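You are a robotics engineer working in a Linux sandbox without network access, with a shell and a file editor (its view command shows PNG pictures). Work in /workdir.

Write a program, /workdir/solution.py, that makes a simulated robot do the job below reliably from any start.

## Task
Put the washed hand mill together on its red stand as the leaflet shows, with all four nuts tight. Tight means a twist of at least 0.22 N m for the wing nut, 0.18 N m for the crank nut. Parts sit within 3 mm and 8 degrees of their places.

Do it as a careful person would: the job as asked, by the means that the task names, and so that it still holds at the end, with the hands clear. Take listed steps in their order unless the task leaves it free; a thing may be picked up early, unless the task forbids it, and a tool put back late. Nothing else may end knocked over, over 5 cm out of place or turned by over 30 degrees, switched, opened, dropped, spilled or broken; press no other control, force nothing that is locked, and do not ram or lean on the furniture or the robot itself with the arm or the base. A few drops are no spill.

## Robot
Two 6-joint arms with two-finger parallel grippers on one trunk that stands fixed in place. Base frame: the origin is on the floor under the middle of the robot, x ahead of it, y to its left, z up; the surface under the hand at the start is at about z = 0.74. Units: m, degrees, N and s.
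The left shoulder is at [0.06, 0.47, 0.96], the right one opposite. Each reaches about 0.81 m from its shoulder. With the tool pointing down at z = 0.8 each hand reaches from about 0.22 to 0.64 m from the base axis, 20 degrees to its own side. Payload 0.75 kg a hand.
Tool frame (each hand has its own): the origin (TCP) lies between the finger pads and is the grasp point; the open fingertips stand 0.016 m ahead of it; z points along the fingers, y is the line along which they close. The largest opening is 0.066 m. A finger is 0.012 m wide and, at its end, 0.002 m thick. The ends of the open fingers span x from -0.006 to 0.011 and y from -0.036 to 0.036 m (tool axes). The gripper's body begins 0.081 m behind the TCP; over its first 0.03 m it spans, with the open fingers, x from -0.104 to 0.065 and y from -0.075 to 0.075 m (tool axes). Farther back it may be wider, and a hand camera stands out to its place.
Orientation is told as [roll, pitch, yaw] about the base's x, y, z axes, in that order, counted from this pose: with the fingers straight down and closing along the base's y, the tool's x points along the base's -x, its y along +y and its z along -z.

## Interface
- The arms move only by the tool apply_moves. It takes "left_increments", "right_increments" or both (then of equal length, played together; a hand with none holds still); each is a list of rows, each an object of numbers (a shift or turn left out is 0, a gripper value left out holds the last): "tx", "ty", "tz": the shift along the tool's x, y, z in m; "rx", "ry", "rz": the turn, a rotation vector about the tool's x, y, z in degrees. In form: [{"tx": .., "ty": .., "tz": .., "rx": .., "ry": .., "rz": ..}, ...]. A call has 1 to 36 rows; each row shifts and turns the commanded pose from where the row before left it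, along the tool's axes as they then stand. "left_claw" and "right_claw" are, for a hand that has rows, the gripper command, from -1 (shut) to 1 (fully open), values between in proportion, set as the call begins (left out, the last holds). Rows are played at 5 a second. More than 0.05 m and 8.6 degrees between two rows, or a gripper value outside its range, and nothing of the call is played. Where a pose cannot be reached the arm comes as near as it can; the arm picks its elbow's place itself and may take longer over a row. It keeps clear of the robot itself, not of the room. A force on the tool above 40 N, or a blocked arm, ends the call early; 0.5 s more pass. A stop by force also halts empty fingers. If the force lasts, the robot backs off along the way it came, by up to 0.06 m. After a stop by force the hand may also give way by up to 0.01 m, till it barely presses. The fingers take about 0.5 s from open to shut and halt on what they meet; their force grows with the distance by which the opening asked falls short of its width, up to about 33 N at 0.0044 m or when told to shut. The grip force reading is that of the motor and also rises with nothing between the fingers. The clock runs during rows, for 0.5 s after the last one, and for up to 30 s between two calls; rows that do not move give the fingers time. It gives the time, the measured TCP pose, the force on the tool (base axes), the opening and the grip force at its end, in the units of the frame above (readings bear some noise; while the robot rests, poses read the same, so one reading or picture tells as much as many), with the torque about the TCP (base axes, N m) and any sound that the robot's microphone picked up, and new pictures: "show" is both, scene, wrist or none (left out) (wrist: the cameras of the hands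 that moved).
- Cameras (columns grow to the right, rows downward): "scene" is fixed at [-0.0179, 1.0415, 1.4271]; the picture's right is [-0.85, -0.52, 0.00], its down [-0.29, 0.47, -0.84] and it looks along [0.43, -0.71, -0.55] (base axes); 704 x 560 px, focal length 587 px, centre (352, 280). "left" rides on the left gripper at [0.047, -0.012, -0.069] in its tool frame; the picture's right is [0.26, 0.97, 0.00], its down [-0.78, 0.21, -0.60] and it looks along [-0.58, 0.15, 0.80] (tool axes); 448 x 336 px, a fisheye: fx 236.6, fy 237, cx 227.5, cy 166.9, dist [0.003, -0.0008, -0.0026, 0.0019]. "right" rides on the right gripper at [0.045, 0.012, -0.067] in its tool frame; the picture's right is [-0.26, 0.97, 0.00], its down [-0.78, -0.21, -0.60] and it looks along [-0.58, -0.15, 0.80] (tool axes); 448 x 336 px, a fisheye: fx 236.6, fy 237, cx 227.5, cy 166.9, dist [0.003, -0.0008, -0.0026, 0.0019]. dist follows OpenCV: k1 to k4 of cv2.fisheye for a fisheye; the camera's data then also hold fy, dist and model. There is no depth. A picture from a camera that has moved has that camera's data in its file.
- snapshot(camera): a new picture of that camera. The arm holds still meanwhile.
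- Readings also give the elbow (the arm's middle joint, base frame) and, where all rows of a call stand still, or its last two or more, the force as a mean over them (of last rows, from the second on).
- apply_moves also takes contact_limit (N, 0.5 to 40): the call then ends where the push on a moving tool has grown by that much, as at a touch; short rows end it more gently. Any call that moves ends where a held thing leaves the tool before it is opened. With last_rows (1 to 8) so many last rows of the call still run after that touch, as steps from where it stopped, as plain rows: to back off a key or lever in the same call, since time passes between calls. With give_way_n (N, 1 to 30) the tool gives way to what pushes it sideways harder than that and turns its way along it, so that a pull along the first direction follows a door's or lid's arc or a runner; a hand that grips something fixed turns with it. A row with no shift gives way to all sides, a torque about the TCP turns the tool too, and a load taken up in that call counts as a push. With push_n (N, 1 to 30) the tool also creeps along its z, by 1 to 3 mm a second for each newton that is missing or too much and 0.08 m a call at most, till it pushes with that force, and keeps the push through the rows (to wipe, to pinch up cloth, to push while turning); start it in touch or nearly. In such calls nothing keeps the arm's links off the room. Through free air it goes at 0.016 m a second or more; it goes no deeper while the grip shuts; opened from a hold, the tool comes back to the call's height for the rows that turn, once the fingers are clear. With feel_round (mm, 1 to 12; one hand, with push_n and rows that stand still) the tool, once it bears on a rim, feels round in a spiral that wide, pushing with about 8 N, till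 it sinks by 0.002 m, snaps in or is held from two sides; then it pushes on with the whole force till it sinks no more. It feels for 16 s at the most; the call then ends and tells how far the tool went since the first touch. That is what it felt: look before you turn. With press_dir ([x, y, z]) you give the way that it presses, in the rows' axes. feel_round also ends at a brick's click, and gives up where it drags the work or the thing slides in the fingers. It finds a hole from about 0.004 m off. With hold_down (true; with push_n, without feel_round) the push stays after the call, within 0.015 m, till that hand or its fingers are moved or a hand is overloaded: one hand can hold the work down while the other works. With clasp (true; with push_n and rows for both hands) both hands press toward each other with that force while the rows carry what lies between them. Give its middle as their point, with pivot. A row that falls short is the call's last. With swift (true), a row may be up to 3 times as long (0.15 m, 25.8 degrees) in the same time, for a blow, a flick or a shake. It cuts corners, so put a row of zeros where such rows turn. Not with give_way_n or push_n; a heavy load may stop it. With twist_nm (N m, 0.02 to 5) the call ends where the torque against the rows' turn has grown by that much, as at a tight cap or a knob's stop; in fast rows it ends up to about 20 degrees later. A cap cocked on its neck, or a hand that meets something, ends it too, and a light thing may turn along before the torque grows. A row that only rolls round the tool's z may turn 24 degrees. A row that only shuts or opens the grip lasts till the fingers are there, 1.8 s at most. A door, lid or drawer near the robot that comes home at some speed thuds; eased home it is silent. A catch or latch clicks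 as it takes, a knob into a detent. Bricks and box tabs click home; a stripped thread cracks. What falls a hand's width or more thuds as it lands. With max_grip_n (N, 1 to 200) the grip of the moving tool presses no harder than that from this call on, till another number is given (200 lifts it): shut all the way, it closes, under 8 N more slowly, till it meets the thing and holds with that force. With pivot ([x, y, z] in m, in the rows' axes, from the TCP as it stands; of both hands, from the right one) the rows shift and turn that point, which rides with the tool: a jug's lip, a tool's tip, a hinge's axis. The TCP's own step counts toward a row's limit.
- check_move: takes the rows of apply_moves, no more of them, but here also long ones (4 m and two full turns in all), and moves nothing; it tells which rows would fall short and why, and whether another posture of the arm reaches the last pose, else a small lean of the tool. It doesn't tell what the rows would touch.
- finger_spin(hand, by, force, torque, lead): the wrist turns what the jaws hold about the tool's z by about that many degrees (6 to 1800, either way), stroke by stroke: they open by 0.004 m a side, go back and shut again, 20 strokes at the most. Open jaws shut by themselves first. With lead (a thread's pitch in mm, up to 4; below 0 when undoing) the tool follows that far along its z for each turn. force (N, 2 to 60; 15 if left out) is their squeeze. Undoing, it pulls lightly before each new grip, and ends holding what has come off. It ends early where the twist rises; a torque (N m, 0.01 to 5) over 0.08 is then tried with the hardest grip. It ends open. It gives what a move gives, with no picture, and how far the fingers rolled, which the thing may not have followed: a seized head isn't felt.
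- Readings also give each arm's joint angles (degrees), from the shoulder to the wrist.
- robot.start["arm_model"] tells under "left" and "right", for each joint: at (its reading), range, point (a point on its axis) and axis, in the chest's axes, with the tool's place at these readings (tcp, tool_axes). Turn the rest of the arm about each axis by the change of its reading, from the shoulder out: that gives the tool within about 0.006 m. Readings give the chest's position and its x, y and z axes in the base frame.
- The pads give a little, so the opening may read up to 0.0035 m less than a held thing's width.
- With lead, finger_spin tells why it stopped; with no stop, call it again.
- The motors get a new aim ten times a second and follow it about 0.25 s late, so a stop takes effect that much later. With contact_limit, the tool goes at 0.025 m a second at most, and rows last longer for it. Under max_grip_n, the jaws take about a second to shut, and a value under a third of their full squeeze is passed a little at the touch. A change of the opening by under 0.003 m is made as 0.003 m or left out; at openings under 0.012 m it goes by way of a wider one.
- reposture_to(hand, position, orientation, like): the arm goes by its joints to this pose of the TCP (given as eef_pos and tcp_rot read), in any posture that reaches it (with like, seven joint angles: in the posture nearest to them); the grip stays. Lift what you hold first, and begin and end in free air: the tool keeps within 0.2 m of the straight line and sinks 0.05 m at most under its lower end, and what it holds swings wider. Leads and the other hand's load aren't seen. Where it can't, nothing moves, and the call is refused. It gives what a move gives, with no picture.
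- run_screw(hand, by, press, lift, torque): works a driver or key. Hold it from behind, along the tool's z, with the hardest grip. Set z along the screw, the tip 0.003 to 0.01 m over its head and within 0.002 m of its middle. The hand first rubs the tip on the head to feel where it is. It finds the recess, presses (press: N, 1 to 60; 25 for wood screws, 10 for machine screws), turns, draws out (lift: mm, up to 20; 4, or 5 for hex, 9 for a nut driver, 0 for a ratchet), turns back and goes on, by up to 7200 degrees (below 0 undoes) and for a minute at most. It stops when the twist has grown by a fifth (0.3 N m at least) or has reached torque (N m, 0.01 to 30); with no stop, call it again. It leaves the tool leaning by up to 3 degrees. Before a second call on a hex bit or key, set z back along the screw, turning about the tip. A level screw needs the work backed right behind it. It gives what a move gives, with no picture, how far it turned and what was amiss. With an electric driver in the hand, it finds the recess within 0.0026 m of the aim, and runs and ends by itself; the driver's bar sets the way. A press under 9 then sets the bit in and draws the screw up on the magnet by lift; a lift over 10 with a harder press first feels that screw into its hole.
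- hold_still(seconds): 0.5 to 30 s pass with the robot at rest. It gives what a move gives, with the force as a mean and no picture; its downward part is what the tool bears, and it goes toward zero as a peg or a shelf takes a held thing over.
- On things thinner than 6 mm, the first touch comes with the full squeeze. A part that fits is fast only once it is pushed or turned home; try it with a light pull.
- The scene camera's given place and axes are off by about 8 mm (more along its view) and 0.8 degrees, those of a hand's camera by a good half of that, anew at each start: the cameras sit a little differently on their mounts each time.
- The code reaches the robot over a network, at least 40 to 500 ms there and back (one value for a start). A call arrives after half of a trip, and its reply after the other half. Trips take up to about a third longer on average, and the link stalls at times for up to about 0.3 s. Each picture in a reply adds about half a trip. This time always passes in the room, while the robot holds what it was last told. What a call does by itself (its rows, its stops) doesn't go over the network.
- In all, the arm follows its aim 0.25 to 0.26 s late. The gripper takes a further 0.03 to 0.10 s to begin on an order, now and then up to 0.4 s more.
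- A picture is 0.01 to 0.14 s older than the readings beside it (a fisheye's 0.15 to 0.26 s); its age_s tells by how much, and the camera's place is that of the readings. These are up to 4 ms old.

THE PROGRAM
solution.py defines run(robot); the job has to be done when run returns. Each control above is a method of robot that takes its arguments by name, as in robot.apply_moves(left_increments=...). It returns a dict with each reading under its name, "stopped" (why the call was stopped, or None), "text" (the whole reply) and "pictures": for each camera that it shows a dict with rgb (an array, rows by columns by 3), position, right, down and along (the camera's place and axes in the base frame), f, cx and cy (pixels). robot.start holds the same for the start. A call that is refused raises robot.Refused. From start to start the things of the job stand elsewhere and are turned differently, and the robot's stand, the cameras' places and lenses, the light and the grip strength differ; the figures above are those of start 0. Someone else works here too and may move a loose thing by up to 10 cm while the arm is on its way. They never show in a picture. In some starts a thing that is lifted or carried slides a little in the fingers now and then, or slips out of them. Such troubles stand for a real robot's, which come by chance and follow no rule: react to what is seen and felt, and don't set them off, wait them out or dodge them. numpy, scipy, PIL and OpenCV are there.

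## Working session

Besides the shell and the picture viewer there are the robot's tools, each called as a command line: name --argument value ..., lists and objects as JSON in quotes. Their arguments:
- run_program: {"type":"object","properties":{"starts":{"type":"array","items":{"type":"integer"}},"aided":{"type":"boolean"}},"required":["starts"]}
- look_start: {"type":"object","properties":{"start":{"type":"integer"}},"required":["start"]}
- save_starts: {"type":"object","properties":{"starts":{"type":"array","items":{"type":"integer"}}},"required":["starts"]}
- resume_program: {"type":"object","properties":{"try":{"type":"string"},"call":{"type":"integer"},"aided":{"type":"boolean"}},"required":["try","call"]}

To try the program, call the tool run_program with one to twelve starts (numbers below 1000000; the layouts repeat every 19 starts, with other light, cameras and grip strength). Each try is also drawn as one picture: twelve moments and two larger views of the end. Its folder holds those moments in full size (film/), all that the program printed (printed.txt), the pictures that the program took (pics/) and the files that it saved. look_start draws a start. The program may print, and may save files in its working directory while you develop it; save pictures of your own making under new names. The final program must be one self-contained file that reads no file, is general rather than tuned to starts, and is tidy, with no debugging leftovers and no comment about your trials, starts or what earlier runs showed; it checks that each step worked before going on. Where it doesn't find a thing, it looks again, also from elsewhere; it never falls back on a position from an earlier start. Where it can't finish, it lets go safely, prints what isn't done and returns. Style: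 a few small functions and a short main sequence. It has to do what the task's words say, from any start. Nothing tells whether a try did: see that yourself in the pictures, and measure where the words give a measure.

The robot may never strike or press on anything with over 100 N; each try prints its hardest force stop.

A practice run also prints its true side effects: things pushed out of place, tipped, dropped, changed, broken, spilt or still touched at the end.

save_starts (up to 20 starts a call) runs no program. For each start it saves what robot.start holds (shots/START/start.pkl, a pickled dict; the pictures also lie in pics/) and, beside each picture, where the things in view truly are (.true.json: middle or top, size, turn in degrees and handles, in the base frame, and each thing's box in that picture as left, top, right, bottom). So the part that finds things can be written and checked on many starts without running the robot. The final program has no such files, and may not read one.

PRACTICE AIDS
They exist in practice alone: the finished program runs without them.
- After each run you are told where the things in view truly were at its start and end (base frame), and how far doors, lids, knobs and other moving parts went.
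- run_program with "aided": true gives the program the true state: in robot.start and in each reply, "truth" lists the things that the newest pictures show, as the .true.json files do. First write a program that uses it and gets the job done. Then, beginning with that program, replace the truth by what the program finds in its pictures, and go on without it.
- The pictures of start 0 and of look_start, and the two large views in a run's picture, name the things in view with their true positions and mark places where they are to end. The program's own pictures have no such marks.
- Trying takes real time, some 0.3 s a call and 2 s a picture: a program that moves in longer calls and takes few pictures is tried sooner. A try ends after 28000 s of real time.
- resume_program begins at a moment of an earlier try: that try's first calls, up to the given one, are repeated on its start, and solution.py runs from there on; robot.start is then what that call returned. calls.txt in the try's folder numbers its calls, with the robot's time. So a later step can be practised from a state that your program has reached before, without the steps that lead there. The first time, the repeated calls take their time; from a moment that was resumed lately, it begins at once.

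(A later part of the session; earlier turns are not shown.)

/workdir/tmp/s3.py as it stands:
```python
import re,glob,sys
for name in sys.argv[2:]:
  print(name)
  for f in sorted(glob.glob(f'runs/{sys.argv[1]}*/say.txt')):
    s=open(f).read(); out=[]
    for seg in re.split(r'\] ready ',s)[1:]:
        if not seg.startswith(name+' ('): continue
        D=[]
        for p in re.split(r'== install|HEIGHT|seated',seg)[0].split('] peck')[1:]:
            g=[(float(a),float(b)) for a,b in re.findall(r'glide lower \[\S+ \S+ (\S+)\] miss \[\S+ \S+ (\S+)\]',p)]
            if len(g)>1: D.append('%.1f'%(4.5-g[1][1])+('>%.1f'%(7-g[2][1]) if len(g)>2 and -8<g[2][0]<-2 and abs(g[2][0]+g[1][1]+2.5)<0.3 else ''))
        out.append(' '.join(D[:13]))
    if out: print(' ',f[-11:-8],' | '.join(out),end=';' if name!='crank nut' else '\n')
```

```bash
cd /workdir && cat src/h_plan.py; cat dev/ed.py
```

```text
# ---------------------------------------------------------------- planning

TRUNK = np.maximum(0.125 * (X < 0.187), ((X < 0.17) & (abs(Y) < 0.2))
                   * (0.23 + np.sqrt(np.maximum(0.17 ** 2 - X ** 2 - Y ** 2, 0)))).astype(np.float32)
BODY = Shape(box(-20, 20, 75, -100, -81), slab([(38, -74), (55, -61), (68, -79), (51, -96), (20, -96), (20, -84)], 24),
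             box(-104, -20, 24, -145, -95), box(-35, 35, 40, -200, -100), step=11 * MM).skin
FINGER_TIP = SHAPES['finger'].skin[SHAPES['finger'].skin[:, 2] > -8 * MM]
FINGER_ROOT = SHAPES['finger'].skin[SHAPES['finger'].skin[:, 2] <= -8 * MM][::5]
FOREARM_SKIN = Shape(box(-24, 24, 34, -90, 24), box(-34, 34, 34, -240, -90), step=14 * MM).skin
Plan = namedtuple('Plan', 'cost arm grip hold gap goal', defaults=[np.inf] + 5 * [None])


def both(points, gap):
    """Points of one finger, on both fingers at this opening."""
    points = points + (0, gap / 2, 0)
    return np.vstack([points, points * (1, -1, 1)])


def hand_points(*gaps):
    return np.vstack([BODY[::2], *(both(np.vstack([FINGER_ROOT[::3], FINGER_TIP[::10]]), gap) for gap in gaps)])


def spots(poses, points):
    """Where the points lie at each of many poses."""
    poses = poses.astype(np.float32)
    return points.astype(np.float32) @ poses[:, :3, :3].swapaxes(1, 2) + poses[:, None, :3, 3]


class Terrain:
    """The heights of what stands on the table, widened by several margins."""
    MARGINS = {0: 0.0, 1: 1.5 * MM, 2: 3.5 * MM, 4: 6.5 * MM, 7: 12 * MM, 11: 20 * MM}

    def __init__(self, things, keep_off):
        heights = np.max([height_map(things), keep_off, TRUNK], 0)
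        heights = np.where(heights > 0, heights + TABLE, 0).astype(np.float32)
        self.layers = [(cv2.dilate(heights, disc(radius)), margin) for radius, margin in self.MARGINS.items()]

    def room(self, points):
        """For each set of points, its distance from the things, up to 25 mm."""
        over, room = np.ravel_multi_index(cells(points), CELLS), np.full(len(points), 25 * MM)
        for layer, margin in self.layers:
            room = np.minimum(room, np.maximum((points[..., 2] - layer.take(over)).min(1), margin))
        return room

    def arm_room(self, arm, q, points):
        """The same for the forearm and for points that ride with the tool, with the table counted in."""
        rooms = []
        for some in np.array_split(q, len(q) // 200 + 1):
            tools = arm.tool(some)
            forearms = tools @ shift(z=-HAND) @ turn(-some[:, 5]) @ turn(-some[:, 4], 1)
            places = np.hstack([spots(tools, points), spots(forearms, FOREARM_SKIN)])
            rooms.append(np.minimum(self.room(places), places[..., 2].min(1) - TABLE))
        return np.concatenate(rooms)


def strain(q):
    """How awkward postures are: near a joint's limit, or stretched; infinite where they cannot be taken."""
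    margin = np.minimum(q - LIMITS[0], LIMITS[1] - q) / DEG
    cost = (np.clip(1 - margin / (10, 10, 30, 25, 20, 25), 0, 1) ** 2).sum(-1) * 2 + (q[..., 5] / np.pi) ** 2 * 0.2
    return np.where(margin.min(-1) > 0.8, cost, np.inf)


def slant(tools):
    """The angle between the fingers and straight down."""
    return np.arccos(np.clip(-tools[..., 2, 2], -1, 1))


def risk(arm, start, end, terrain, points):
    """The cost of a move, for the points that ride with the tool: very high where they would strike something, high
    where they come near it, and higher for a load that would fall far, onto other things or hardly within reach."""
    ends = spots(arm.tool(np.linspace(start, end, 5)), points[::20])
    way = np.linspace(start, end, int(norm(np.diff(ends, axis=0), axis=2).max() * 4 / (12 * MM)) + 2)
    room, places = terrain.arm_room(arm, way, points), arm.tool(way)[:, :3, 3]
    fall = ends[..., 2].min(1).mean() - TABLE + 0.1 * np.mean(terrain.layers[-1][0][cells(places)] > 0)
    fall *= 1 + np.mean(norm((places - arm.shoulder[:3, 3])[:, :2], axis=1) > 0.6)
    cost = norm(places[-1] - places[0]) * (1 + 60 * fall * bool(arm.load)) + (np.clip(1 - room / 0.02, 0, 1) ** 2).sum()
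    return cost, room < 3 * MM


def ways_up(arm, q, terrain, points):
    """Postures over this one, drawn back where they would be out of reach, with the costs of getting there."""
    tool, ways = arm.tool(q), [(0.0, q)]
    back = -unit((tool[:3, 3] - arm.shoulder[:3, 3]) * (1, 1, 0))
    for rise in np.arange(0.04, min(0.34, 1.15 - tool[2, 3]), 0.04):
        above = arm.joints(np.array([shift(*(rise * UP + b * back)) @ tool for b in np.arange(0, rise + 0.01, 0.02)]))
        for way in above[arm.reachable(above)][:1]:
            cost, tight = risk(arm, q, way, terrain, points)
            ways.append((cost + 100 * tight[tight.argmin():].sum(), way))
    return ways


def waypoints(arm, goal, terrain, points):
    """For each stage of the way to a goal: free postures at several heights, on the way and beside it."""
    way = (arm.tool(goal) - arm.tool())[:3, 3]
    aside = unit(np.cross(UP, way))
    for q in np.linspace(arm.q, goal, int(norm(way[:2]) / 0.07) + 2)[1:-1]:
        lowest = carry(arm.tool(q), points)[:, 2].min() - TABLE
        stage = arm.joints(np.array([shift(*(side * MM * aside + (height * MM - lowest) * UP)) @ arm.tool(q)
                                     for side in range(-105, 106, 35) for height in (22, 45, 75, 110, 150, 215)]))
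        stage = stage[np.isfinite(strain(stage)) & (abs(stage[:, 5] - q[5]) < 1)]
        stage = stage[terrain.arm_room(arm, stage, points) > 10 * MM] if len(stage) else stage
        if len(stage):
            yield [(0.0, q) for q in stage]


def route(arm, goal, terrain, points):
    """Postures that lead to a goal clear of everything. A load is carried low, and round what stands in the way."""
    paths = [(cost, [arm.q, q]) for cost, q in ways_up(arm, arm.q, terrain, points)]
    for stage in [*(waypoints(arm, goal, terrain, points) if arm.load else []), ways_up(arm, goal, terrain, points)]:
        longer, heads = [], arm.tool(np.array([path[-1] for _, path in paths]))[:, :3, 3]
        for extra, q in stage:
            best, bounds = (np.inf, []), norm(heads - arm.tool(q)[:3, 3], axis=1) + [cost for cost, _ in paths]
            for k in itertools.takewhile(lambda k: bounds[k] < best[0], np.argsort(bounds)):
                cost, tight = risk(arm, paths[k][1][-1], q, terrain, points)
                best = min(best, (paths[k][0] + cost + 100 * tight.sum(), paths[k][1] + [q]), key=cheapest)
            longer.append((best[0] + extra, best[1]))
        paths = longer
    cost, path = min(paths, key=cheapest)
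    if cost > 100:
        raise Blocked('there is no free way for the arm')
    return [q for last, q in zip(path, [*path[1:], goal]) if abs(q - last).max() > 1e-6]


class Grip:
    """A way to pinch a part, in millimetres and degrees in its own frame: at which height, how wide it is there, how
    far the fingertips reach past that point and from which sides. A wall is pinched at a `radius` and has a `slope`;
    a blade is pinched so far `along`; a knob stands `aside`. `middle` is the point across the fingers that meets the
    part. `tilts` bounds the hand's tilt against the part's axis; below zero the camera comes round to see the part's
    lower end. A grip in which the part may swing has a `cost`."""

    def __init__(self, z, width, past=5, sides=range(0, 360, 5), radius=0, slope=0, along=0, aside=0, middle=2.5,
                 squeeze=200, tilts=(-176, 176), cost=0):
        self.width, self.sides = width * MM, np.radians(sides)
        self.squeeze, self.tilts, self.cost = squeeze, tilts, cost
        self.origin, self.point = shift(aside * MM), shift(along * MM, radius * MM, z * MM) @ turn(-slope * DEG, 0)
        self.pinch = shift(middle * MM, 0, TIP - past * MM)
        self.release = np.clip(self.width + 6 * MM, 14 * MM, OPENING)
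        self.rolls = (0, np.pi) if radius or slope or along else (0,)

    def tools(self, limit, fine):
        """The tool's poses in the part's frame, tilted up to a limit. A tilted fingertip is drawn back a little."""
        tilts = np.arange(max(self.tilts[0], -limit), min(self.tilts[1], limit) + 1, 2 if fine else 8) * DEG
        back = np.reshape([shift(z=-min(2.5 * abs(np.sin(2 * tilt)), 1.5) * MM) for tilt in tilts], (-1, 4, 4))
        sides = turn(self.sides if fine or len(self.sides) < 13 else self.sides[::3])[:, None]
        return np.concatenate([self.origin @ sides @ self.point @ turn(np.pi + tilts, 1) @ turn(roll)
                               @ inv(self.pinch) @ back for roll in self.rolls]).reshape(-1, 4, 4)


def either_way(side, leeway):
    return [side + half + angle for half in (0, 180) for angle in np.linspace(-leeway, leeway, 5)]


FLATS, CORNERS = range(0, 360, 60), range(30, 390, 60)
GRIPS = {
    'bush': [Grip(24.5, 34)],
    'shaft': [Grip(122, 16, 8, FLATS, tilts=(-24, 16)), Grip(88, 16, 7, FLATS, tilts=(-56, -32)),
              Grip(88, 17, 7, CORNERS, tilts=(-56, -32))],
    'sweeper': [Grip(18, 32, 5, CORNERS)],
    'round plate': [Grip(13.5, 31.2)],
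    'auger': [Grip(31, 34, 8, tilts=(-56, -16))],
    'guard': [Grip(34, 4, 6, range(135, 410, 5), 56)],
    'spacer': [Grip(18, 18, 8)],
    'eared plate': [Grip(13.5, 58)],
    'buffer': [Grip(5.5, 22, 4, squeeze=8)],
    'wing nut': [Grip(6.5, 17.5, 4.5, (0, 180), middle=0.7)],
    'hopper': [Grip(62, 3, 7, radius=51.3, slope=21.6)],
    'crank': [Grip(10.2, 26, 4, either_way(90, 15), tilts=(-32, 32))],
    'crank nut': [Grip(12.5, 31.4, middle=0.7)],
}
# These serve only to move a part about on the table.
SPARE_GRIPS = {
    'bush': [Grip(10, 23.4), Grip(14, 28, 3, [0], slope=90)],
    'shaft': [Grip(80, 16.5, 6, range(0, 360, 30), tilts=(-144, -32))],
    'sweeper': [Grip(21, 32, 2.5), *(Grip(6, 4, 6, (30, 150, 270), along=at, tilts=(104, 256)) for at in (28, 42))],
    'round plate': [Grip(3.5, 39, 4, FLATS, 28.5, tilts=(104, 256))],
    'eared plate': [Grip(3.5, 26, 4, (90, 210, 330), 37, tilts=(104, 256))],
    'auger': [Grip(31, 34, 8), Grip(20, 34, 6), Grip(20, 40, 0, [0], slope=90)],
    'spacer': [Grip(21, 18, 3), Grip(13, 26, 2, [0], slope=90)],
    'buffer': [Grip(4.5, 9, 2, [0], slope=90, squeeze=8)],
    'wing nut': [Grip(18, 38.6, 5, (90, 270)), Grip(6, 12, 4, [0], slope=90)],
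    'crank': [Grip(37, 25, 6, either_way(90, 35), aside=89.5),
              Grip(10.2, 26, 4, either_way(90, 40), tilts=(-56, 56), cost=2),
              Grip(7.5, 26, 5, either_way(0, 30), cost=3), Grip(37, 25, 6, aside=89.5, cost=4)],
    'crank nut': [Grip(14.5, 31.4, 3), Grip(9, 18, 3, [0], slope=90)],
}
LIFT, MOST_SLANT = 40 * MM, 70 * DEG


def reach_costs(arm, tools, rise):
    """How awkward it is to come straight down to these poses from so far above."""
    cost = np.maximum(strain(arm.joints(tools)), 0.8 * strain(arm.joints(shift(z=rise) @ tools)))
    return np.where(slant(tools) < MOST_SLANT, cost + (slant(tools) / (35 * DEG)) ** 2, np.inf)


def ease(arm, points):
    """How awkward it is for an arm to pinch something at these points."""
    tools = np.array([turn(arm.bearing(points.T)) @ turn(np.pi - tilt, 1) for tilt in np.arange(0, 57, 7) * DEG])
    tools[..., :3, 3] = points
    return reach_costs(arm, tools, LIFT).min(0)


def crowding(arm, tools, gap, terrain, tip_terrain):
    """How tight it is for the hand at these poses; infinite where it would strike something."""
    tips = spots(tools, both(FINGER_TIP, gap))
    tip_room = np.where(tips[..., 2].min(1) > TABLE - 0.5 * MM, tip_terrain.room(tips), 0)
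    room = terrain.arm_room(arm, arm.joints(tools), np.vstack([BODY, both(FINGER_ROOT, gap)]))
    cost = np.clip(1 - tip_room / (6 * MM), 0, 1) ** 2 + 1.5 * np.clip(1 - room / (12 * MM), 0, 1) ** 2
    return np.where((tip_room > 0.5 * MM) & (room > 1.2 * MM), cost + 4 * (room < 2.5 * MM), np.inf)


def pickups(arms, thing, grips, others, keep_off):
    """The ways to take a thing: for each arm and grip a plan of arrays, without a goal."""
    terrains = Terrain([*others, thing], keep_off), Terrain(others, keep_off)
    for fine in (False, True):
        ways = []
        for arm, (rank, grip) in itertools.product(arms, enumerate(grips)):
            holds = grip.tools(360 if lean(thing.pose) > 30 * DEG else 56, fine)
            askew = np.arcsin(np.clip(abs((thing.pose @ holds)[:, 2, 1]), 0, 1)) * (thing.name != 'hopper')
            costs = reach_costs(arm, thing.pose @ holds, LIFT) + np.where(askew < 30 * DEG, 3 * askew ** 2, np.inf)
            holds, costs = holds[np.isfinite(costs)], costs[np.isfinite(costs)] + 0.3 * rank + grip.cost
            if len(holds):
                gaps = np.minimum(grip.width + np.array([18, 12, 7]) * MM, OPENING)
                tight = np.array([crowding(arm, thing.pose @ holds, gap, *terrains) + 0.3 * k for k, gap in enumerate(gaps)])
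                ways.append(Plan(costs + tight.min(0), arm, grip, holds, gaps[tight.argmin(0)]))
        if least_cost(ways) < 2.5:
            break
    return ways


def least_cost(ways):
    return min((way.cost.min() for way in ways), default=np.inf)


def best_plan(ways, goals, goal_costs, rise, terrain):
    """The cheapest pair of a way to take a thing and a goal to let it go at."""
    best = Plan()
    for costs, arm, grip, holds, gaps, _ in ways:
        some = np.flatnonzero(np.isfinite(costs))
        some = some[::len(some) * len(goals) // 4000000 + 1]
        slants = np.arccos(np.clip(-holds[some, :3, 2] @ goals[:, 2, :3].T, -1, 1))
        pairs = np.argwhere((slants < MOST_SLANT) & np.isfinite(goal_costs))
        rough = costs[some[pairs[:, 0]]] + goal_costs[pairs[:, 1]] + (slants[tuple(pairs.T)] / (35 * DEG)) ** 2
        pairs = pairs[np.argsort(rough)[:min((rough < best.cost).sum(), 200000)]]
        bounds = np.concatenate([reach_costs(arm, goals[goal] @ holds[some[k]], rise) + costs[some[k]] + goal_costs[goal]
                                 for k, goal in np.array_split(pairs.T, 20, 1)])
        order = np.argsort(bounds)[:np.isfinite(bounds).sum()]
        for batch in np.array_split(order, len(order) // 150 + 1)[:100]:
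            if not len(batch) or bounds[batch[0]] > best.cost:
                break
            hold, goal = some[pairs[batch, 0]], pairs[batch, 1]
            total = bounds[batch] + crowding(arm, goals[goal] @ holds[hold], grip.release, terrain, terrain)
            k = total.argmin()
            best = min(best, Plan(total[k], arm, grip, holds[hold[k]], gaps[hold[k]], goals[goal[k]]), key=cheapest)
    return best
def sub(p,a,b,n=1):
    s=open(p).read(); assert s.count(a)>=1,(p,a); open(p,'w').write(s.replace(a,b) if n==0 else s.replace(a,b,n))
def cut(p,a,b,new):
    s=open(p).read(); i=s.index(a); j=s.index(b,i) if b else len(s); open(p,'w').write(s[:i]+new+s[j:])
A,B,C,D,E,F,G,H,I,J=sorted(__import__('glob').glob('/workdir/src/*.py'))[:10]
```

```bash
cd /workdir && cat src/b_arm.py; cat dev/harness.py | head -150
```

```text
# ---------------------------------------------------------------- arms

ELBOW, FOREARM, HAND = (0.05955, 0.0, 0.3), 0.3, 0.1997
LIMITS = np.radians([(-100, -60, 23, -110, 8, -170), (100, 69.5, 165, 110, 121, 170)])
STIFFNESS = np.array([43, 265, 227, 78, 37, 10.4])
ERROR_SPREAD = np.r_[[1.5 * DEG] * 6, [8 * MM] * 3, [0.5 * DEG] * 3, [2 * MM] * 3, [0.3 * DEG] * 2]
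OPENING, TIP = 66 * MM, 16 * MM
ROLL = np.eye(6)[5]


def chain(q):
    """The tool's pose in the shoulder's frame, for one set of joint angles or for many."""
    a = np.moveaxis(q, -1, 0)
    return (turn(a[0]) @ turn(a[1], 1) @ shift(*ELBOW) @ turn(a[2], 1) @ shift(z=FOREARM)
            @ turn(a[3]) @ turn(a[4], 1) @ turn(a[5]) @ shift(z=HAND))


def unchain(pose):
    """The joint angles for tool poses in the shoulder's frame; not numbers where a pose is too far."""
    x, y, z = np.moveaxis(pose[..., :3, 3] - HAND * pose[..., :3, 2], -1, 0)
    upper, crook, pan = norm(ELBOW), np.arctan2(ELBOW[0], ELBOW[2]), np.arctan2(y, x)
    with np.errstate(invalid='ignore'):
        bend = np.arccos((x * x + y * y + z * z - upper ** 2 - FOREARM ** 2) / (2 * upper * FOREARM))
    pitch = np.arctan2(np.hypot(x, y), z) - np.arctan2(FOREARM * np.sin(bend), upper + FOREARM * np.cos(bend))
    wrist = turn(-pitch - bend, 1) @ turn(-pan) @ pose
    return np.stack([pan, pitch - crook, bend + crook, np.arctan2(wrist[..., 1, 2], wrist[..., 0, 2]),
                     np.arccos(np.clip(wrist[..., 2, 2], -1, 1)),
                     np.arctan2(wrist[..., 2, 1], -wrist[..., 2, 0])], -1)


def lead(q, side=0):
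    """How far the joints' orders must run ahead of them: against their weight, and against friction on one side."""
    tool = chain(q)
    reach = norm(tool[:2, 3] - HAND * tool[:2, 2])
    sag = np.radians([0, 3 * reach - 0.3, 0.35, -0.55 * np.sin(q[3]) * np.sin(q[4]), 0.15, 0])
    return side * np.radians([0.11, 1.6 * reach + 0.06, 0.35, 0.1, 0.14, 0.12]) - sag


def spaced(start, end, pace):
    """Postures that lead from one to another in steps of the tool of at most `pace` and 8 degrees."""
    probe = chain(np.linspace(start, end, 9))
    steps = np.array([between(a, b) for a, b in zip(probe, probe[1:])]) * 8
    count = max(norm(steps[:, :3], axis=1).max() / pace, norm(steps[:, 3:], axis=1).max() / (8 * DEG))
    return list(np.linspace(start, end, int(count) + 2)[1:])


def claw(gap):
    return min(2 * gap / OPENING - 1, 1)


def picture_pose(picture):
    pose = shift(*picture['position'])
    pose[:3, :3] = Rotation.from_matrix(np.c_[picture['right'], picture['down'], picture['along']]).as_matrix()
    return pose


class Arm:
    """One arm. `error` holds what calibration finds: joint offsets, the camera's mount, the shoulder's place.
    `order` is the posture that the motors are believed to aim at, with a variance of `doubt` times their jitter's.
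    `load` is the thing in its fingers, taken from `source` with `grip`; `grasp` is the tool's pose in the load's
    frame as it was taken or has since slipped to, and `hold` is the same as the newest picture shows it."""

    def __init__(self, robot, side):
        self.robot, self.side = robot, side
        self.outward = 1 if side == 'left' else -1
        self.shoulder = shift(0.06, 0.47 * self.outward, 0.96)
        self.error = np.zeros(len(ERROR_SPREAD))
        self.load = self.source = self.grip = self.grasp = self.hold = self.wood = None
        self.read(robot.start)
        self.order, self.doubt = self.q + lead(self.q), 3.5
        self.mount = inv(self.shoulder @ chain(self.q)) @ picture_pose(robot.start['pictures'][side])

    def read(self, reply):
        pose = shift(*reply[self.side + '_eef_pos'])
        pose[:3, :3] = Rotation.from_euler('xyz', reply[self.side + '_tcp_rot'], degrees=True).as_matrix()
        angles = np.delete(np.radians(reply[self.side + '_joint angles']), 2)
        angles[[0, 3, 5]] *= -self.outward
        self.q = self.blend(angles, pose @ turn(np.pi, 1))
        self.gap = reply[self.side + '_finger_gap']
        self.reply = reply

    def blend(self, q, pose):
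        """The joint angles that agree best with both the angles and the tool pose as read."""
        here, weight = chain(q), np.array([3, 3, 3, 1, 1, 1])
        slope = np.array([between(here, there) for there in chain(q + 1e-5 * np.eye(6))]) * weight / 1e-5
        miss = between(self.shoulder @ here, pose) * weight
        return q + np.linalg.solve(slope @ slope.T + np.eye(6), slope @ miss)

    def base(self, error):
        return self.shoulder @ motion(np.r_[error[12:], 0])

    def tool(self, q=None):
        """Where the tool truly is."""
        return self.base(self.error) @ chain((self.q if q is None else q) + self.error[:6])

    def camera(self, q, error):
        return self.base(error) @ chain(q + error[:6]) @ self.mount @ motion(error[6:12])

    def joints(self, pose):
        return unchain(inv(self.base(self.error)) @ pose) - self.error[:6]

    def reachable(self, q):
        low, high = np.minimum(LIMITS[0], self.q - 2 * DEG), np.maximum(LIMITS[1], self.q + 2 * DEG)
        return np.all((q > low) & (q < high), axis=-1)

    def bearing(self, point):
        return np.arctan2(point[1] - self.shoulder[1, 3], point[0] - self.shoulder[0, 3])

    def call(self, orders, rest=0, claw=None, **options):
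        """Plays joint orders as rows, then some rows at rest."""
        poses = chain(np.array([self.order, *orders]))
        steps = [between(a, b) / np.repeat([1, DEG], 3) for a, b in zip(poses, poses[1:])] + [np.zeros(6)] * rest
        rows = [dict(zip(('tx', 'ty', 'tz', 'rx', 'ry', 'rz'), step.tolist())) for step in steps]
        if claw is not None:
            options[self.side + '_claw'] = float(claw)
        self.order = orders[-1] if len(orders) else self.order
        for first in range(0, len(rows), 36):
            wanted = {k: v for k, v in options.items() if k != 'show' or first + 36 >= len(rows)}
            self.read(self.robot.apply_moves(**{self.side + '_increments': rows[first:first + 36]}, **wanted))
            if self.reply['stopped'] or 'out of reach' in self.reply['text']:
                self.order, self.doubt = self.q + lead(self.q), 3.5
                raise Trouble(f"the {self.side} arm was stopped ({self.reply['stopped'] or 'out of reach'})")

    def follow(self, path, pace=40 * MM, rest=1, free=True, **options):
        """Goes through joint postures, with at most `pace` a row. In free air it learns from its miss."""
        orders, last, side = [self.order], self.q, np.zeros(6)
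        for q in path:
            side, before = np.where(abs(q - last) > 0.03 * DEG, np.sign(q - last), side), side
            if any(side != before):
                orders += spaced(orders[-1], last + lead(last, side), 40 * MM)
            orders, last = orders + spaced(orders[-1], q + lead(q, side), pace), q
        self.doubt += (0.2 + 0.3 * abs(last - self.q)[:5].max()) ** 2
        self.call(orders[1:], rest, **options)
        if free:
            gain = self.doubt / (self.doubt + np.where(side, 1, 3))
            self.order, self.doubt = self.order + gain * (self.q - last), self.doubt * (1 - gain)

    def glide(self, pose, pace=6 * MM, **options):
        """Goes to a pose along a straight line."""
        here = self.tool()
        step = between(here, pose)
        count = int(max(norm(step[:3]) / (10 * MM), norm(step[3:]) / (6 * DEG))) + 1
        path = self.joints(np.array([here @ motion(step * (k + 1) / count) for k in range(count)]))
        if not self.reachable(path).all():
            raise Trouble(f'the {self.side} arm cannot reach that far')
        self.follow(path, pace, **options)

    def settle(self, pose, level, upright, tries=5):
        """Goes to a pose until the fingertips are within these distances of their place."""
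        for _ in range(tries):
            miss = carry(self.tool(), TIP * UP) - carry(pose, TIP * UP)
            if norm(miss[:2]) < level and abs(miss[2]) < upright:
                return
            if miss[2] > 3 * MM and self.reply[self.side + '_force'][2] > 14:
                self.doubt = 3.5
                raise Trouble(f'the {self.side} hand has come down on something')
            self.glide(pose)

    def roll(self, angle, pace=20 * DEG, **options):
        """Turns the last joint alone."""
        self.call(np.linspace(self.order, self.order + angle * ROLL, int(abs(angle) / pace) + 2)[1:], **options)

    @contextmanager
    def pressing(self, force):
        """Lets the soft joints press with a force on what the fingers hold."""
        levers = (self.tool(self.q + 1e-5 * np.eye(6)) - self.tool())[:, :3, 3] / 1e-5
        offset, shares = levers @ force / STIFFNESS, np.array([[0.3], [0.7], [1.0]])
        self.call(self.order + shares * offset)
        yield
        self.call(self.order - shares * offset)

    def twist(self):
        """The torque against a forward roll."""
        return -self.tool()[:3, 2] @ self.reply[self.side + '_moment']

    def open(self, gap):
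        self.call([], 2, claw=claw(gap))

    def holds(self, grip):
        """Whether the fingers are held apart by something as wide as the grip."""
        return max(grip.width - 5 * MM, 0.5 * MM) < self.gap < grip.width + 3 * MM

    def shut(self, grip):
        self.call([], 3, claw=-1, max_grip_n=grip.squeeze)
        return self.holds(grip)

    def look(self):
        self.call([], 1, show='wrist')
        return View(self)
exec(open('/workdir/dev/rec.py').read()); load_src(globals())
np.set_printoptions(precision=2,suppress=True,linewidth=200,formatter={'float':lambda x:'%.1f'%x})
import re,traceback,inspect,shutil,resource
START=int(re.search(r'start(\d+)',os.getcwd()).group(1)) if 'start' in os.getcwd() else 0
ROBOT=None; SHOTS=[]; BENCH=None
def six(v): return np.r_[v[:3]/MM,v[3:]/DEG]
LOG=open('say.txt','w'); shutil.copytree('/workdir/src','src',dirs_exist_ok=True)
def say(*a): print(f'[{ROBOT.n if ROBOT else 0}]',*['%.3g'%x if isinstance(x,float) else x for x in a],flush=True,file=LOG)
exec(open('/workdir/dev/trace.py').read())
def checkpoint(b,tag):
    st=dict(tag=tag,things=[(t.name,t.pose) for t in b.things],mill=[b.things.index(t) for t in b.mill],keep_off=b.keep_off,ground=b.ground,table=b.table,
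      arms=[dict(error=a.error,doubt=a.doubt,order=a.order,mount=a.mount,wood=a.wood) for a in b.arms])
    pickle.dump(st,open(f'ck_{ROBOT.n}.pkl','wb'))
def restore(robot,ck):
    st=pickle.load(open(ck,'rb')); robot.n=int(re.search(r'ck_(\d+)',ck).group(1)); s0=pickle.load(open('/workdir/shots/0/start.pkl','rb'))
    robot.start={**robot.start,'pictures':s0['pictures']}; b=Bench(robot); b.things=[Thing(*t) for t in st['things']]; b.mill=[b.things[i] for i in st['mill']]; b.keep_off=st['keep_off']; b.ground=st['ground']; b.table=st.get('table',b.ground)
    for a,d in zip(b.arms,st['arms']): a.__dict__.update(d)
    return b
def flush_shots():
    if SHOTS: cv2.imwrite(f'shots_{SHOTS[0][0]:04d}.jpg',sheet([s for _,s in SHOTS],6)[...,::-1]); SHOTS.clear()
def shot(im,text):
    SHOTS.append((ROBOT.n if ROBOT else 0,label(im,f'{ROBOT.n if ROBOT else 0} {text}')))
    if len(SHOTS)>=24: flush_shots()
def true_of(arm,thing):
    T=[t for t in arm.reply.get('truth') or [] if NAMES.get(t['name'],t['name'])==thing.name or thing.name in t['name'] and thing.name not in NAMES.values()]
    if not T: return ''
    S=thing.skin; c=(S.min(0)+S.max(0))/2; t=min(T,key=lambda t:norm(c-t['centre']))
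    return 'true-est %s tilt %s z %.0f'%((t['centre']-c)/MM,t.get('tilt'),(t['centre'][2]-TABLE)/MM)
_fit=fit; VERBOSE=[True]
def fit(things,views,frame,leeway,others=(),reach=6):
    move,s=_fit(things,views,frame,leeway,others,reach); f=sys._getframe(1); who=[]
    while f and len(who)<6: who.append(f.f_code.co_name); f=f.f_back
    if VERBOSE[0] and not {'best_fit','find','tumbled'}&set(who) and who[0]!='see_load' and not(who[1]=='weigh' and reach==6):
        tag=who[2] if who[1]=='weigh' else who[1] if who[0]=='adjust' else who[0]
        say('   fit',tag,things[-1].name,len(views),'sup %.2f'%s,six(between(frame,move@frame)))
        T=[Thing(t.name,move@t.pose) for t in things]
        if tag!='see_mill':
            for v in views[:2]: shot(draw(v,T,240,others,rad=min(max(T[0].shape.radius*1.3,0.022),0.09),dot=11),f'{tag} {s:.2f}')
    if who[0] in('see_load','best_fit'): LAST.append(s)
    return move,s
LAST=[]
def _pre(b,arm,*a): LAST.clear(); arm.before=arm.hold; arm.g0=arm.grasp
def _post(v,b,arm,*a):
    P=inv(arm.grip.pinch); say('   load',arm.load.name,'sup %.2f/%.2f%s'%(LAST[0],max(LAST),'' if arm.g0 is arm.grasp else ' SLID'),six(between(inv(P),inv(arm.hold)@arm.before@inv(P))),'gap %.1f'%(arm.gap/MM),true_of(arm,arm.load))
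    shot(draw(v,[arm.load],240,b.near(arm.load),rad=min(max(arm.load.shape.radius*1.3,0.028),0.09),dot=11),f'load {max(LAST):.2f}')
wrap_fn(Bench,'see_load',_pre,_post)
_peek=Bench.peek
def peek(b,*a): b.seen=_peek(b,*a); return b.seen
Bench.peek=peek
def _seated(r,b,s,t):
    if not LAST: return
    say('seated' if r<3.5*MM else 'HEIGHT','%.1f'%(r/MM),t.name,np.array(s.offset(b.mill,t))/MM,'sup %.2f'%max(LAST),true_of(b.seen[-1].arm,t) if b.seen else 'no views')
    for v in b.seen: shot(draw(v,[t],240,b.near(t),rad=min(max(t.shape.radius*1.3,0.028),0.09),dot=11),f'height {r/MM:.1f}')
wrap_fn(None,'height_over_seat',lambda *a:LAST.clear(),_seated)
wrap_fn(None,'best_turn',lambda *a:LAST.clear(),lambda r,t,v,o,*a:sys._getframe(2).f_code.co_name in('meet_nut','point_crank') and v and (say('   turn',t.name,'sup %.2f'%max(LAST),'yaw %.0f'%(heading(t.pose)/DEG)),shot(draw(v[0],[t],240,o,dot=11),'turn %.2f'%max(LAST))))
_glide=Arm.glide
def glide(self,pose,*a,**k):
    h=self.tool(); _glide(self,pose,*a,**k); T=self.tool(); tip=lambda P:carry(P,TIP*UP)
    if VERBOSE[0]: say('   glide',sys._getframe(1).f_code.co_name,(tip(pose)-tip(h))/MM,'miss',(tip(T)-tip(pose))/MM,'%.1fdeg'%(norm(between(T,pose)[3:])/DEG),'F',np.array(self.reply[self.side+'_force']))
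Arm.glide=glide
wrap_fn(None,'look_down',lambda *a:say('peck'))
wrap_fn(None,'install',lambda b,s:checkpoint(b,s.name))
wrap_fn(None,'point_crank',lambda b,s:(checkpoint(b,'point'),say('== point')),lambda r,b,s:say('crank heading %.1f'%(wrap(heading(named(b.mill,'crank').pose)-heading(b.mill[0].pose))/DEG)))
wrap_fn(None,'tighten',lambda b,s,n:checkpoint(b,'tighten'))
wrap_fn(None,'calibrate',None,lambda r,*a:say('cal %.2f'%r))
wrap_fn(Bench,'explore',None,lambda r,b:(say('found',len(b.things),'of 21'),[say('   thing',t.name,where(t)) for t in b.things]))
wrap_fn(Bench,'search',lambda b,n,k,spot=None:say('search',n,spot),lambda t,*a:say('found',t.name,where(t)))
wrap_fn(Bench,'recover',lambda b:say('recover',[a.load and a.load.name for a in b.arms]))
wrap_fn(Arm,'shut',None,lambda r,a,g:say('   shut %.1f of %.1f'%(a.gap/MM,g.width/MM),r))
wrap_fn(Arm,'twist',None,lambda r,a:say('twist %.2f'%r,'j5 %.0f'%(a.q[5]/DEG),np.array(a.reply[a.side+'_force'])))
wrap_fn(None,'meet_nut',None,lambda r,b,a,s,n,*x:say('nut %.1f'%((n.pose[2,3]-b.mill[0].pose[2,3])/MM),'j5 %.0f'%(a.q[5]/DEG),'gap %.1f'%(a.gap/MM)))
wrap_fn(Arm,'roll',None,lambda v,a,angle,*x,**k:[say('   truth',t['name'],np.array(t['centre'])/MM,t.get('yaw'),t.get('tilt')) for t in a.reply.get('truth') or [] if ('crank' in t['name'] or 'nut' in t['name']) and t['centre'][2]>0.83] if 'show' in k else say('   roll %.0f'%(angle/DEG),'j5 %.0f'%(a.q[5]/DEG),'gap %.1f'%(a.gap/MM),'F',np.array(a.reply[a.side+'_force']),'M %.2f'%a.reply[a.side+'_moment'][2]))
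_print=print
def print(*a,**k):
    _print(*a,**k)
    if 'file' not in k: say('PRINT',*a)
    if 'file' not in k and str(a[0]).startswith('Stopped'): say(traceback.format_exc())
def guarded(f,dog=6500,calls=1500):
    def run(robot):
        global ROBOT; watchdog(dog); ROBOT=Rec(robot); ROBOT.most=calls; t0=time.time()
        try: f(ROBOT)
        except Exception: say(traceback.format_exc()); print('FAILED',traceback.format_exc().splitlines()[-1])
        finally: flush_shots(); say('end rss',resource.getrusage(resource.RUSAGE_SELF).ru_maxrss//1024,'wall %.0f cpu %.0f'%(time.time()-t0,time.process_time()))
    return run
```

```bash
cd /workdir && cat src/e_models.py; cat dev/brief.sh dev/seg.sh; ls runs | tail -15
```

```text
# ---------------------------------------------------------------- the mill and the gripper

POST = 82
WING = [(7.4, 2.1), (17.8, 9), (19.3, 19.5), (18, 22), (10.7, 22), (6.7, 10.5)]
CHUTE = slab([(-100, 28), (-52, 47), (-52, 61), (-100, 42.5)], 1)
FINGER = loft([[(x0, y0, z), (x1, y0, z), (x1, y1, z), (x0, y1, z)] for x0, x1, y0, y1, z in [
    (-3, 8, 0, 2, 16), (-24, 28, 4.5, 22, -42), (-24, 28, 5, 26, -52), (-16, 20, 6, 28, -57), (-16, 20, 7, 30, -75)]])
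SHAPES = {
    'finger': Shape(FINGER, step=4 * MM),
    'thumb': Shape(FINGER * (1, -1, 1), step=4 * MM),
    'stand': Shape(lathe((13, 0), (102, 0), (102, 8), (64, 8), (64, 44), (51.5, 44), (51.5, 50), (13, 50), count=72),
                   *around(lathe((0, 8), (11.5, 8), (11.5, 60), (4, 60), (4, 114), (0, 114), at=(POST, 0), count=18),
                           0, 120, 240),
                   *around(lathe((0, 8), (6.2, 8), (6.2, 13), (0, 13), at=(86, 0), count=12), 60, 150, 210, 300),
                   slab([(-100, 28), (-52, 47), (-52, 49), (-100, 30)], 16.5), CHUTE + (0, 17.5, 0), CHUTE - (0, 17.5, 0)),
    'block': Shape(box(-23, 77, 22, 0, 30), lathe((13, 29), (13.1, 29), (13.1, 30.1), (13, 30.1), at=(52, 0)),
                   box(-44.3, -23, 11, 0, 3), box(77, 98.3, 11, 0, 3)),
    'bush': Shape(lathe((7.45, 0), (11.7, 0), (11.7, 18), (17, 18), (17, 28), (7.45, 28))),
    'shaft': Shape(lathe((0, 0), (6.4, 0), (6.4, 26), (14, 26), (14, 29), (7.5, 29, 6), (7.5, 139, 6), (4.7, 139, 6),
                         (4.7, 151, 6), (4, 151), (4, 163), (0, 163))),
    'sweeper': Shape(lathe((8.7, 11, 6), (16, 11), (16, 23), (8.7, 23, 6)),
                     *around(box(20, 49, 2, 0, 16), 30, 150, 270), *around(box(15, 21, 2, 12, 15.9), 30, 150, 270)),
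    'round plate': Shape(lathe((8.9, 0, 6), (48, 0), (48, 7.3), (15.6, 7.3), (15.6, 18), (8.9, 18, 6), count=48)),
    'auger': Shape(lathe((8.5, 0, 6), (15, 0), (15, 40), (8.5, 40, 6))),
    'guard': Shape(loft(around(np.array([(54, 0, 0), (58, 0, 0), (58, 0, 40), (54, 0, 40)]), *np.linspace(-157, 157, 48)))),
    'spacer': Shape(lathe((5.1, 0), (9, 0), (9, 26), (5.1, 26))),
    'eared plate': Shape(lathe((24, 0), (50, 0), (50, 7), (29, 7), (29, 19), (24, 19), count=48),
                         *around(lathe((5.3, 0), (12, 0), (12, 7), (5.3, 7), at=(POST, 0), count=24), 0, 120, 240),
                         *around(box(48, 73, 7.7, 0, 7), 0, 120, 240)),
    'buffer': Shape(lathe((5.1, 0), (10.75, 0), (10.75, 9), (5.1, 9))),
    'wing nut': Shape(lathe((5, 0), (8.9, 0), (8.9, 12), (5, 12), count=24),
                      *around(slab(WING, 2), 0, 180), step=1.5 * MM),
    'hopper': Shape(lathe((30, 0), (33, 0), (33, 12), (56, 70), (53, 70), (30, 12), count=48)),
    'crank': Shape(lathe((5.8, 0, 6), (13, 0), (13, 13.5), (5.8, 13.5, 6)), box(11, 96, 6.7, 0, 5.5),
                   lathe((0, 5.5), (6, 5.5), (12.7, 37), (8, 58), (0, 60), at=(89.5, 0), count=24)),
    'crank nut': Shape(lathe((4.1, 0), (10.6, 0), (10.6, 5.8), (15.3, 5.8), (15.3, 18), (4.1, 18))),
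}
RED, BRASS, IRON, STEEL = (0.7, 0.0, -0.8), (0.14, 0.65, -0.6), (-0.14, -0.3, -0.5), (-0.14, -0.28, -0.1)
COLOURS = {'stand': RED, 'block': STEEL, 'shaft': STEEL, 'hopper': RED, 'eared plate': IRON,
           'round plate': IRON, 'guard': BRASS, 'crank': RED, 'sweeper': (-0.5, 0.1, -0.6), 'crank nut': (-0.6, -0.8, -0.3),
           'auger': STEEL, 'bush': BRASS, 'spacer': BRASS, 'buffer': (-0.06, -0.17, -1.1), 'wing nut': STEEL}
PERIODS = {'stand': 360, 'block': 360, 'shaft': 60, 'eared plate': 120, 'round plate': 60, 'guard': 360,
           'crank': 360, 'sweeper': 120, 'auger': 60, 'wing nut': 180}


def fingers(tool, gap):
    return [Thing('finger', tool @ shift(y=gap / 2)), Thing('thumb', tool @ shift(y=-gap / 2))]
#!/bin/bash
# short log of runs
for d in "$@"; do echo; echo -n "##### $d"
grep -v "^\[[0-9]*\]    \|^ \|^$\|\] recover\|\] cal \|found 21\|end rss" $d/say.txt | sed 's/; the commanded pose.*//; s/Trouble the //; s/arm was stopped (stopped in row \([0-9]*\) ([a-z]* hand): the/r\1/; s/torque grew by the amount asked/TW/' | cut -c1-110 | awk '/\] peck/{printf "p";next} /\] nut /{printf " n%s",$3;next} /\] twist /{printf " t%s",$3;next} /\] == /{printf " |%s%s",$1,substr($0,index($0,"==")+11,3);next}
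/\] ready/{printf " %s%s ",$(NF-4),$(NF-2);next} /\] ferry/{printf " f(%s %s%s%s)",substr($3,1,3),$(NF-5),$(NF-4),$(NF-3);next} /\] seated/{next} /\] range/{printf "r%s ",$3;next} /\] wrench/{printf " w%s%s",substr($3,1,1),$5;next} /PRINT Starting/{next} / TW$/{printf " TW";next} {printf "\n    %s ",$0}'; done; echo
#!/bin/bash
# seg.sh RUN FROM TO [width]
awk -v a=$2 -v b=$3 '{n=substr($1,2)+0} n>=a&&n<=b' runs/$1/say.txt | sed 's/   */ /g; s/true-est/te/' | cut -c1-${4:-120}
027_start172
028_start171
028_start172
029_start173
029_start174
029_start175
029_start176
029_start177
029_start178
029_start179
029_start181
029_start184
029_start186
029_start188
029_start189
```

```bash
cd /workdir && cp -r src /workdir/tmp/src_029 2>/dev/null; bash dev/brief.sh runs/029_start178 runs/029_start186 runs/029_start175 | cut -c1-1500
```

```text
##### runs/029_start178
    [39] found 19 of 21  |[39]bus L2.9t32/32 pp |[72]sha L0.1t8/8 p |[96]swe L2.4t24/24 pp |[123]rou L1.3t24/24 pp |[152]aug L1.0t24/24 pp |[178]gua L2.0t16/16  |[196]spa L0.0t0/0 
    [209] !! call left r23 held thing left the tool 
    [214] search spacer [0.5 0.3 0.8] 
    [222] found spacer (499,191,10 l89) 
    [224] !! make_ready spacer cannot be taken as it lies 
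    [228] !! make_ready spacer cannot be taken as it lies 
    [232] !! make_ready spacer cannot be taken as it lies 
    [236] !! make_ready spacer cannot be taken as it lies 
    [240] !! make_ready spacer cannot be taken as it lies 
    [244] !! make_ready spacer cannot be taken as it lies 
    [248] !! make_ready spacer cannot be taken as it lies 
    [252] !! make_ready spacer cannot be taken as it lies 
    [254] !! install spacer could not be put in its place 
    [254] PRINT Stopped, as the spacer could not be put in its place. Not in place: spacer, spacer, spacer, eared  
    [254] Traceback (most recent call last): 
    <run_path>.Trouble: the spacer could not be put in its place 
##### runs/029_start186 |[39]bus L0.4t8/8 pp |[65]sha L2.6t32/32 p |[89]swe L2.5t24/24 pp |[114]rou L1.4t24/24 pp |[142]aug L2.7t40/40 pp |[171]gua L2.0t16/16  |[188]spa L0.9t8/8 p |[210]spa L3.8t42/42 p |[233]spa f(spa R0.6g0t8/8) L0.0t0/0 p |[273]ear L1.0t24/24 
    [277] !! take eared plate is not where it was 
    [281] search eared plate [0.6 0.4 0.7] 
    [289] found eared plate (587,534,5 l0)  L1.0t24/24 p |[316]buf L0.8t8/8 p |[341]buf f(buf R1.2g0t0/0) L0.5t8/8 p |[380]buf f(buf R0.9g0t8/8) L0.3t0/0 p |[423]win f(win L4.4g1t34/44) L0.7t8/8 r90 p
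    [460] HEIGHT 8.4 wing nut [1.5 8.4] sup 0.61 true-est [-3.4 2.0 -0.8] tilt 0 z 120  wl3 n110.4 n109.2 n108.5 TW t0.39 t-0.01 t0.00 t0.07 t-0.00 t0.01 t0.04 t0.03 t0.05 n107.7 n107.1 n106.4 n105.9 n105.1 n104.6 n103.8 n103.3 TW t0.05 t0.28 t0.02 t0.08 t0.04 t0.01 t0.01 t0.01 t0.07 t0.10 t0.13 n101.9 TW t0.02 t0.05 t0.17 t0.33 t0.43 |[563]win f(win R4.5g1t31/44) L0.8t8/8 r285 p wl0 n102.8 n102.9 n103.3 n104.2 n104.1 n104.3 n104.6 n103.2 n104.4 n104.1 n104.5 n103.5 n103.3 n104.2 n103.1 n104.3 n104.4 n104.6 n104.6 n103.7 n104.5 n103.8 n104.2 n104.4 n103.8 wl0 n103.9 n103.6 n104.3 n104.3 n104.3 n103.9 n104.3 n104.6 n104.5 n104.8 n104.5 n104.4 n104.4 n103.8 n104.3 n103.9 n104.5 n104.9 n104.4 n104.6 n104.5 n104.4 n104.4 n104.5 n104.4 wl0 n104.1 n104.2 n104.0 n104.2 n104.2 n104.2 n104.3 n104.5 n104.5 n104.4 n104.1 n104.1 n104.4 n104.3 n104.6 n103.2 n104.2 n104.8 n104.8 n104.2 n104.3 n104.2 n104.2 n103.7 n103.8 wl0 n103.5 n104.6 n104.1 n103.5 n104.4 n104.1 n104.5 n104.4 n104.2 n104.8 n104.2 n104.4 n104.6 n104.7 n104.5 n104.3 n103.6 n104.0 n104.4 n103.9 n104.2 n104.4 n104.0 n104.4 n104.4 wl0 n103.4 n104.0 n104.1 n103.9 n104.0 n104.2 n104.1 n103.8 n104.4 n104.2 n103.6 n105.0 n103.9 n104.4 n104.4 n104.0 n103.9 n103.8 n103.8 n104.3 n104.3 n103.2 n104.3 n104.2 n104.2 wl0 n103.6 n103.8 n104.1 n103.9 n104.3 n104.3 n104.2 n104.1 n104.1 n104.0 n104.3 n104.4 n104.1 n104.8 n104.1 n104.8 n104.1 n104.4 n104.1 n104.3 n104.2 n104.3 n102.7 n104.3 n104.1 wl0 n103.4 n104.2 n104.8 n104.4 n104.6 n105
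    [1700] PRINT Stopped, as too many calls. Not in place: wing nut, wing nut, hopper, crank, crank nut 
    [1700] Traceback (most recent call last): 
    RuntimeError: too many calls 
    [1700] Traceback (most recent call last): 
    RuntimeError: too many calls 
    [1700] PRINT FAILED RuntimeError: too many calls 
##### runs/029_start175 f(cra L4.2g1t40/40) |[60]bus f(bus R3.6g0t36/29) L0.3t0/0 pp |[108]sha L2.6t32/32 p |[134]swe L2.5t24/24 pp |[161]rou L1.3t24/24 
    [170] !! take fingers have missed the round plate 
    [174] search round plate [0.6 0.2 0.7] 
    [184] found round plate (657,200,4 l0)  L1.3t24/24 
    [195] !! call left r8 arm was blocked  f(rou L1.9g0t20/20)
    [201] !! call left r10 arm was blocked  f(rou L2.6g0t15/15)
    [207] !! call left r9 arm was blocked  f(rou L2.6g0t12/12) L1.4t24/24 
    [230] !! call left r9 held thing left the tool  L1.4t24/24 pp |[259]aug f(aug R1.3g1t0/0) L0.4t16/16 pp |[304]gua L1.9t16/16  |[321]spa f(spa R1.1g0t0/0) L0.5t8/8 p |[362]spa L1.0t24/24 p |[384]spa L0.1t0/0 p |[406]ear L1.0t24/24 p |[431]buf f(buf R1.0g0t0/0) L0.4t8/8 p |[471]buf f(buf R3.7g0t32/32) L0.4t8/8 p |[516]buf R1.5t24/24 p |[542]win f(win L7.7g1t10/56)
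    [561] search wing nut [0.5 0.3 0.7] 
    [569] found wing nut (462,362,9 l0)  L0.5t8/8 r125 pp
    [594] HEIGHT 8.6 wing nut [0.3 8.6] sup 0.57 true-est [-16.4 90.9 -111.5] tilt 92 z 9  wl0 n109.2 n108.9 n107.9 n107.4 n106.6 n106.1 n105.3 n104.8 n104.2 n103.4 n102.7 n102.3 TW t0.40
    [677] !! call left r2 held thing left the tool  |[681]win f(win L4.6g1t35/44) L0.5t0/0 r335 p
    [726] HEIGHT 7.0 wing nut [0.4 7.0] sup 0.65 true-est [-3.8 -0.2 0.3] tilt 0 z 120  wl0 n108.3 n107.7 n106.8 n106.5 n105.8 n105.3 n104.5 n103.8 n103.0 n102.9 n102.0 TW t0.46 |[798]win f(win L13.7g1t15/12) f(win L5.4g1t19/60) L0.5t0/0 r330 p
    [844] !! glide left arm cannot reach that far 
    [848] HEIGHT inf wing nut [2.7 -2.6] sup 0.29 true-est [13.8 21.2 -10.0] tilt 124 z 100 
    [849] !! see_load wing nut has slipped from the fingers 
    [854] search wing nut [0.4 0.1 0.8] 
    [1013] !! search Missing the wing nut is nowhere to be seen 
    [1013] PRINT Stopped, as the wing nut is nowhere to be seen. Not in place: wing nut, hopper, crank, crank nut 
    [1013] Traceback (most recent call last): 
    <run_path>.Missing: the wing nut is nowhere to be seen 
```

```bash
cd /workdir && python3 tmp/s3.py "02[9]" "crank nut" "wing nut" | cut -c1-200
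```

```text
crank nut
  173 2.2>2.2
  174 -1.7 -1.7 -5.3 -1.9 -1.5 -5.2 -1.5 -4.9 -1.3 -1.0 -1.0 -0.8 -4.4
  176 0.7 0.5 0.4 0.6 2.0>2.1 -0.9 2.3 | -1.8 -1.8 2.0>2.0 1.7>1.9 2.2>2.0 -1.4 1.9>2.0 -1.1 -1.8 1.7>1.7 1.9>2.2 -1.6 2.1>1.9 | -0.9 -0.7 -0.6 -0.5 -0.6 -0.4 2.8
  179 2.2
  181 1.3>1.3 1.2 1.1 1.2 1.5>1.4 3.2
  184 2.2>2.1 2.2>2.1 2.0>2.0 2.0>1.7 1.8>2.0 -1.7 1.7>1.8 -1.8 2.0>1.4 1.7>1.8 1.7>1.5 -2.0 1.4>1.7
  188 2.7
  189 1.7>2.0 1.8>2.0 -0.9 1.9>1.8 2.0>1.9 -1.8 1.8>1.8 1.8>2.0 1.8>2.2 1.8>1.8 1.6>1.7 1.8>1.7 1.8>1.5
wing nut
  173 0.3 3.5 | 4.4 | 3.2;  174 2.7 | 3.3 | 2.3;  175 0.3 4.3 | 3.5 | ;  176 -0.7 -0.9 3.2 | 3.6 | 3.4;  179 -0.3 0.1 -1.0 2.4 | 3.3 | 3.7;  181 3.4 | 3.6 | 1.1 4.5;  184 3.3 | 3.7 | 3.5;  186 3.3 | 6
```

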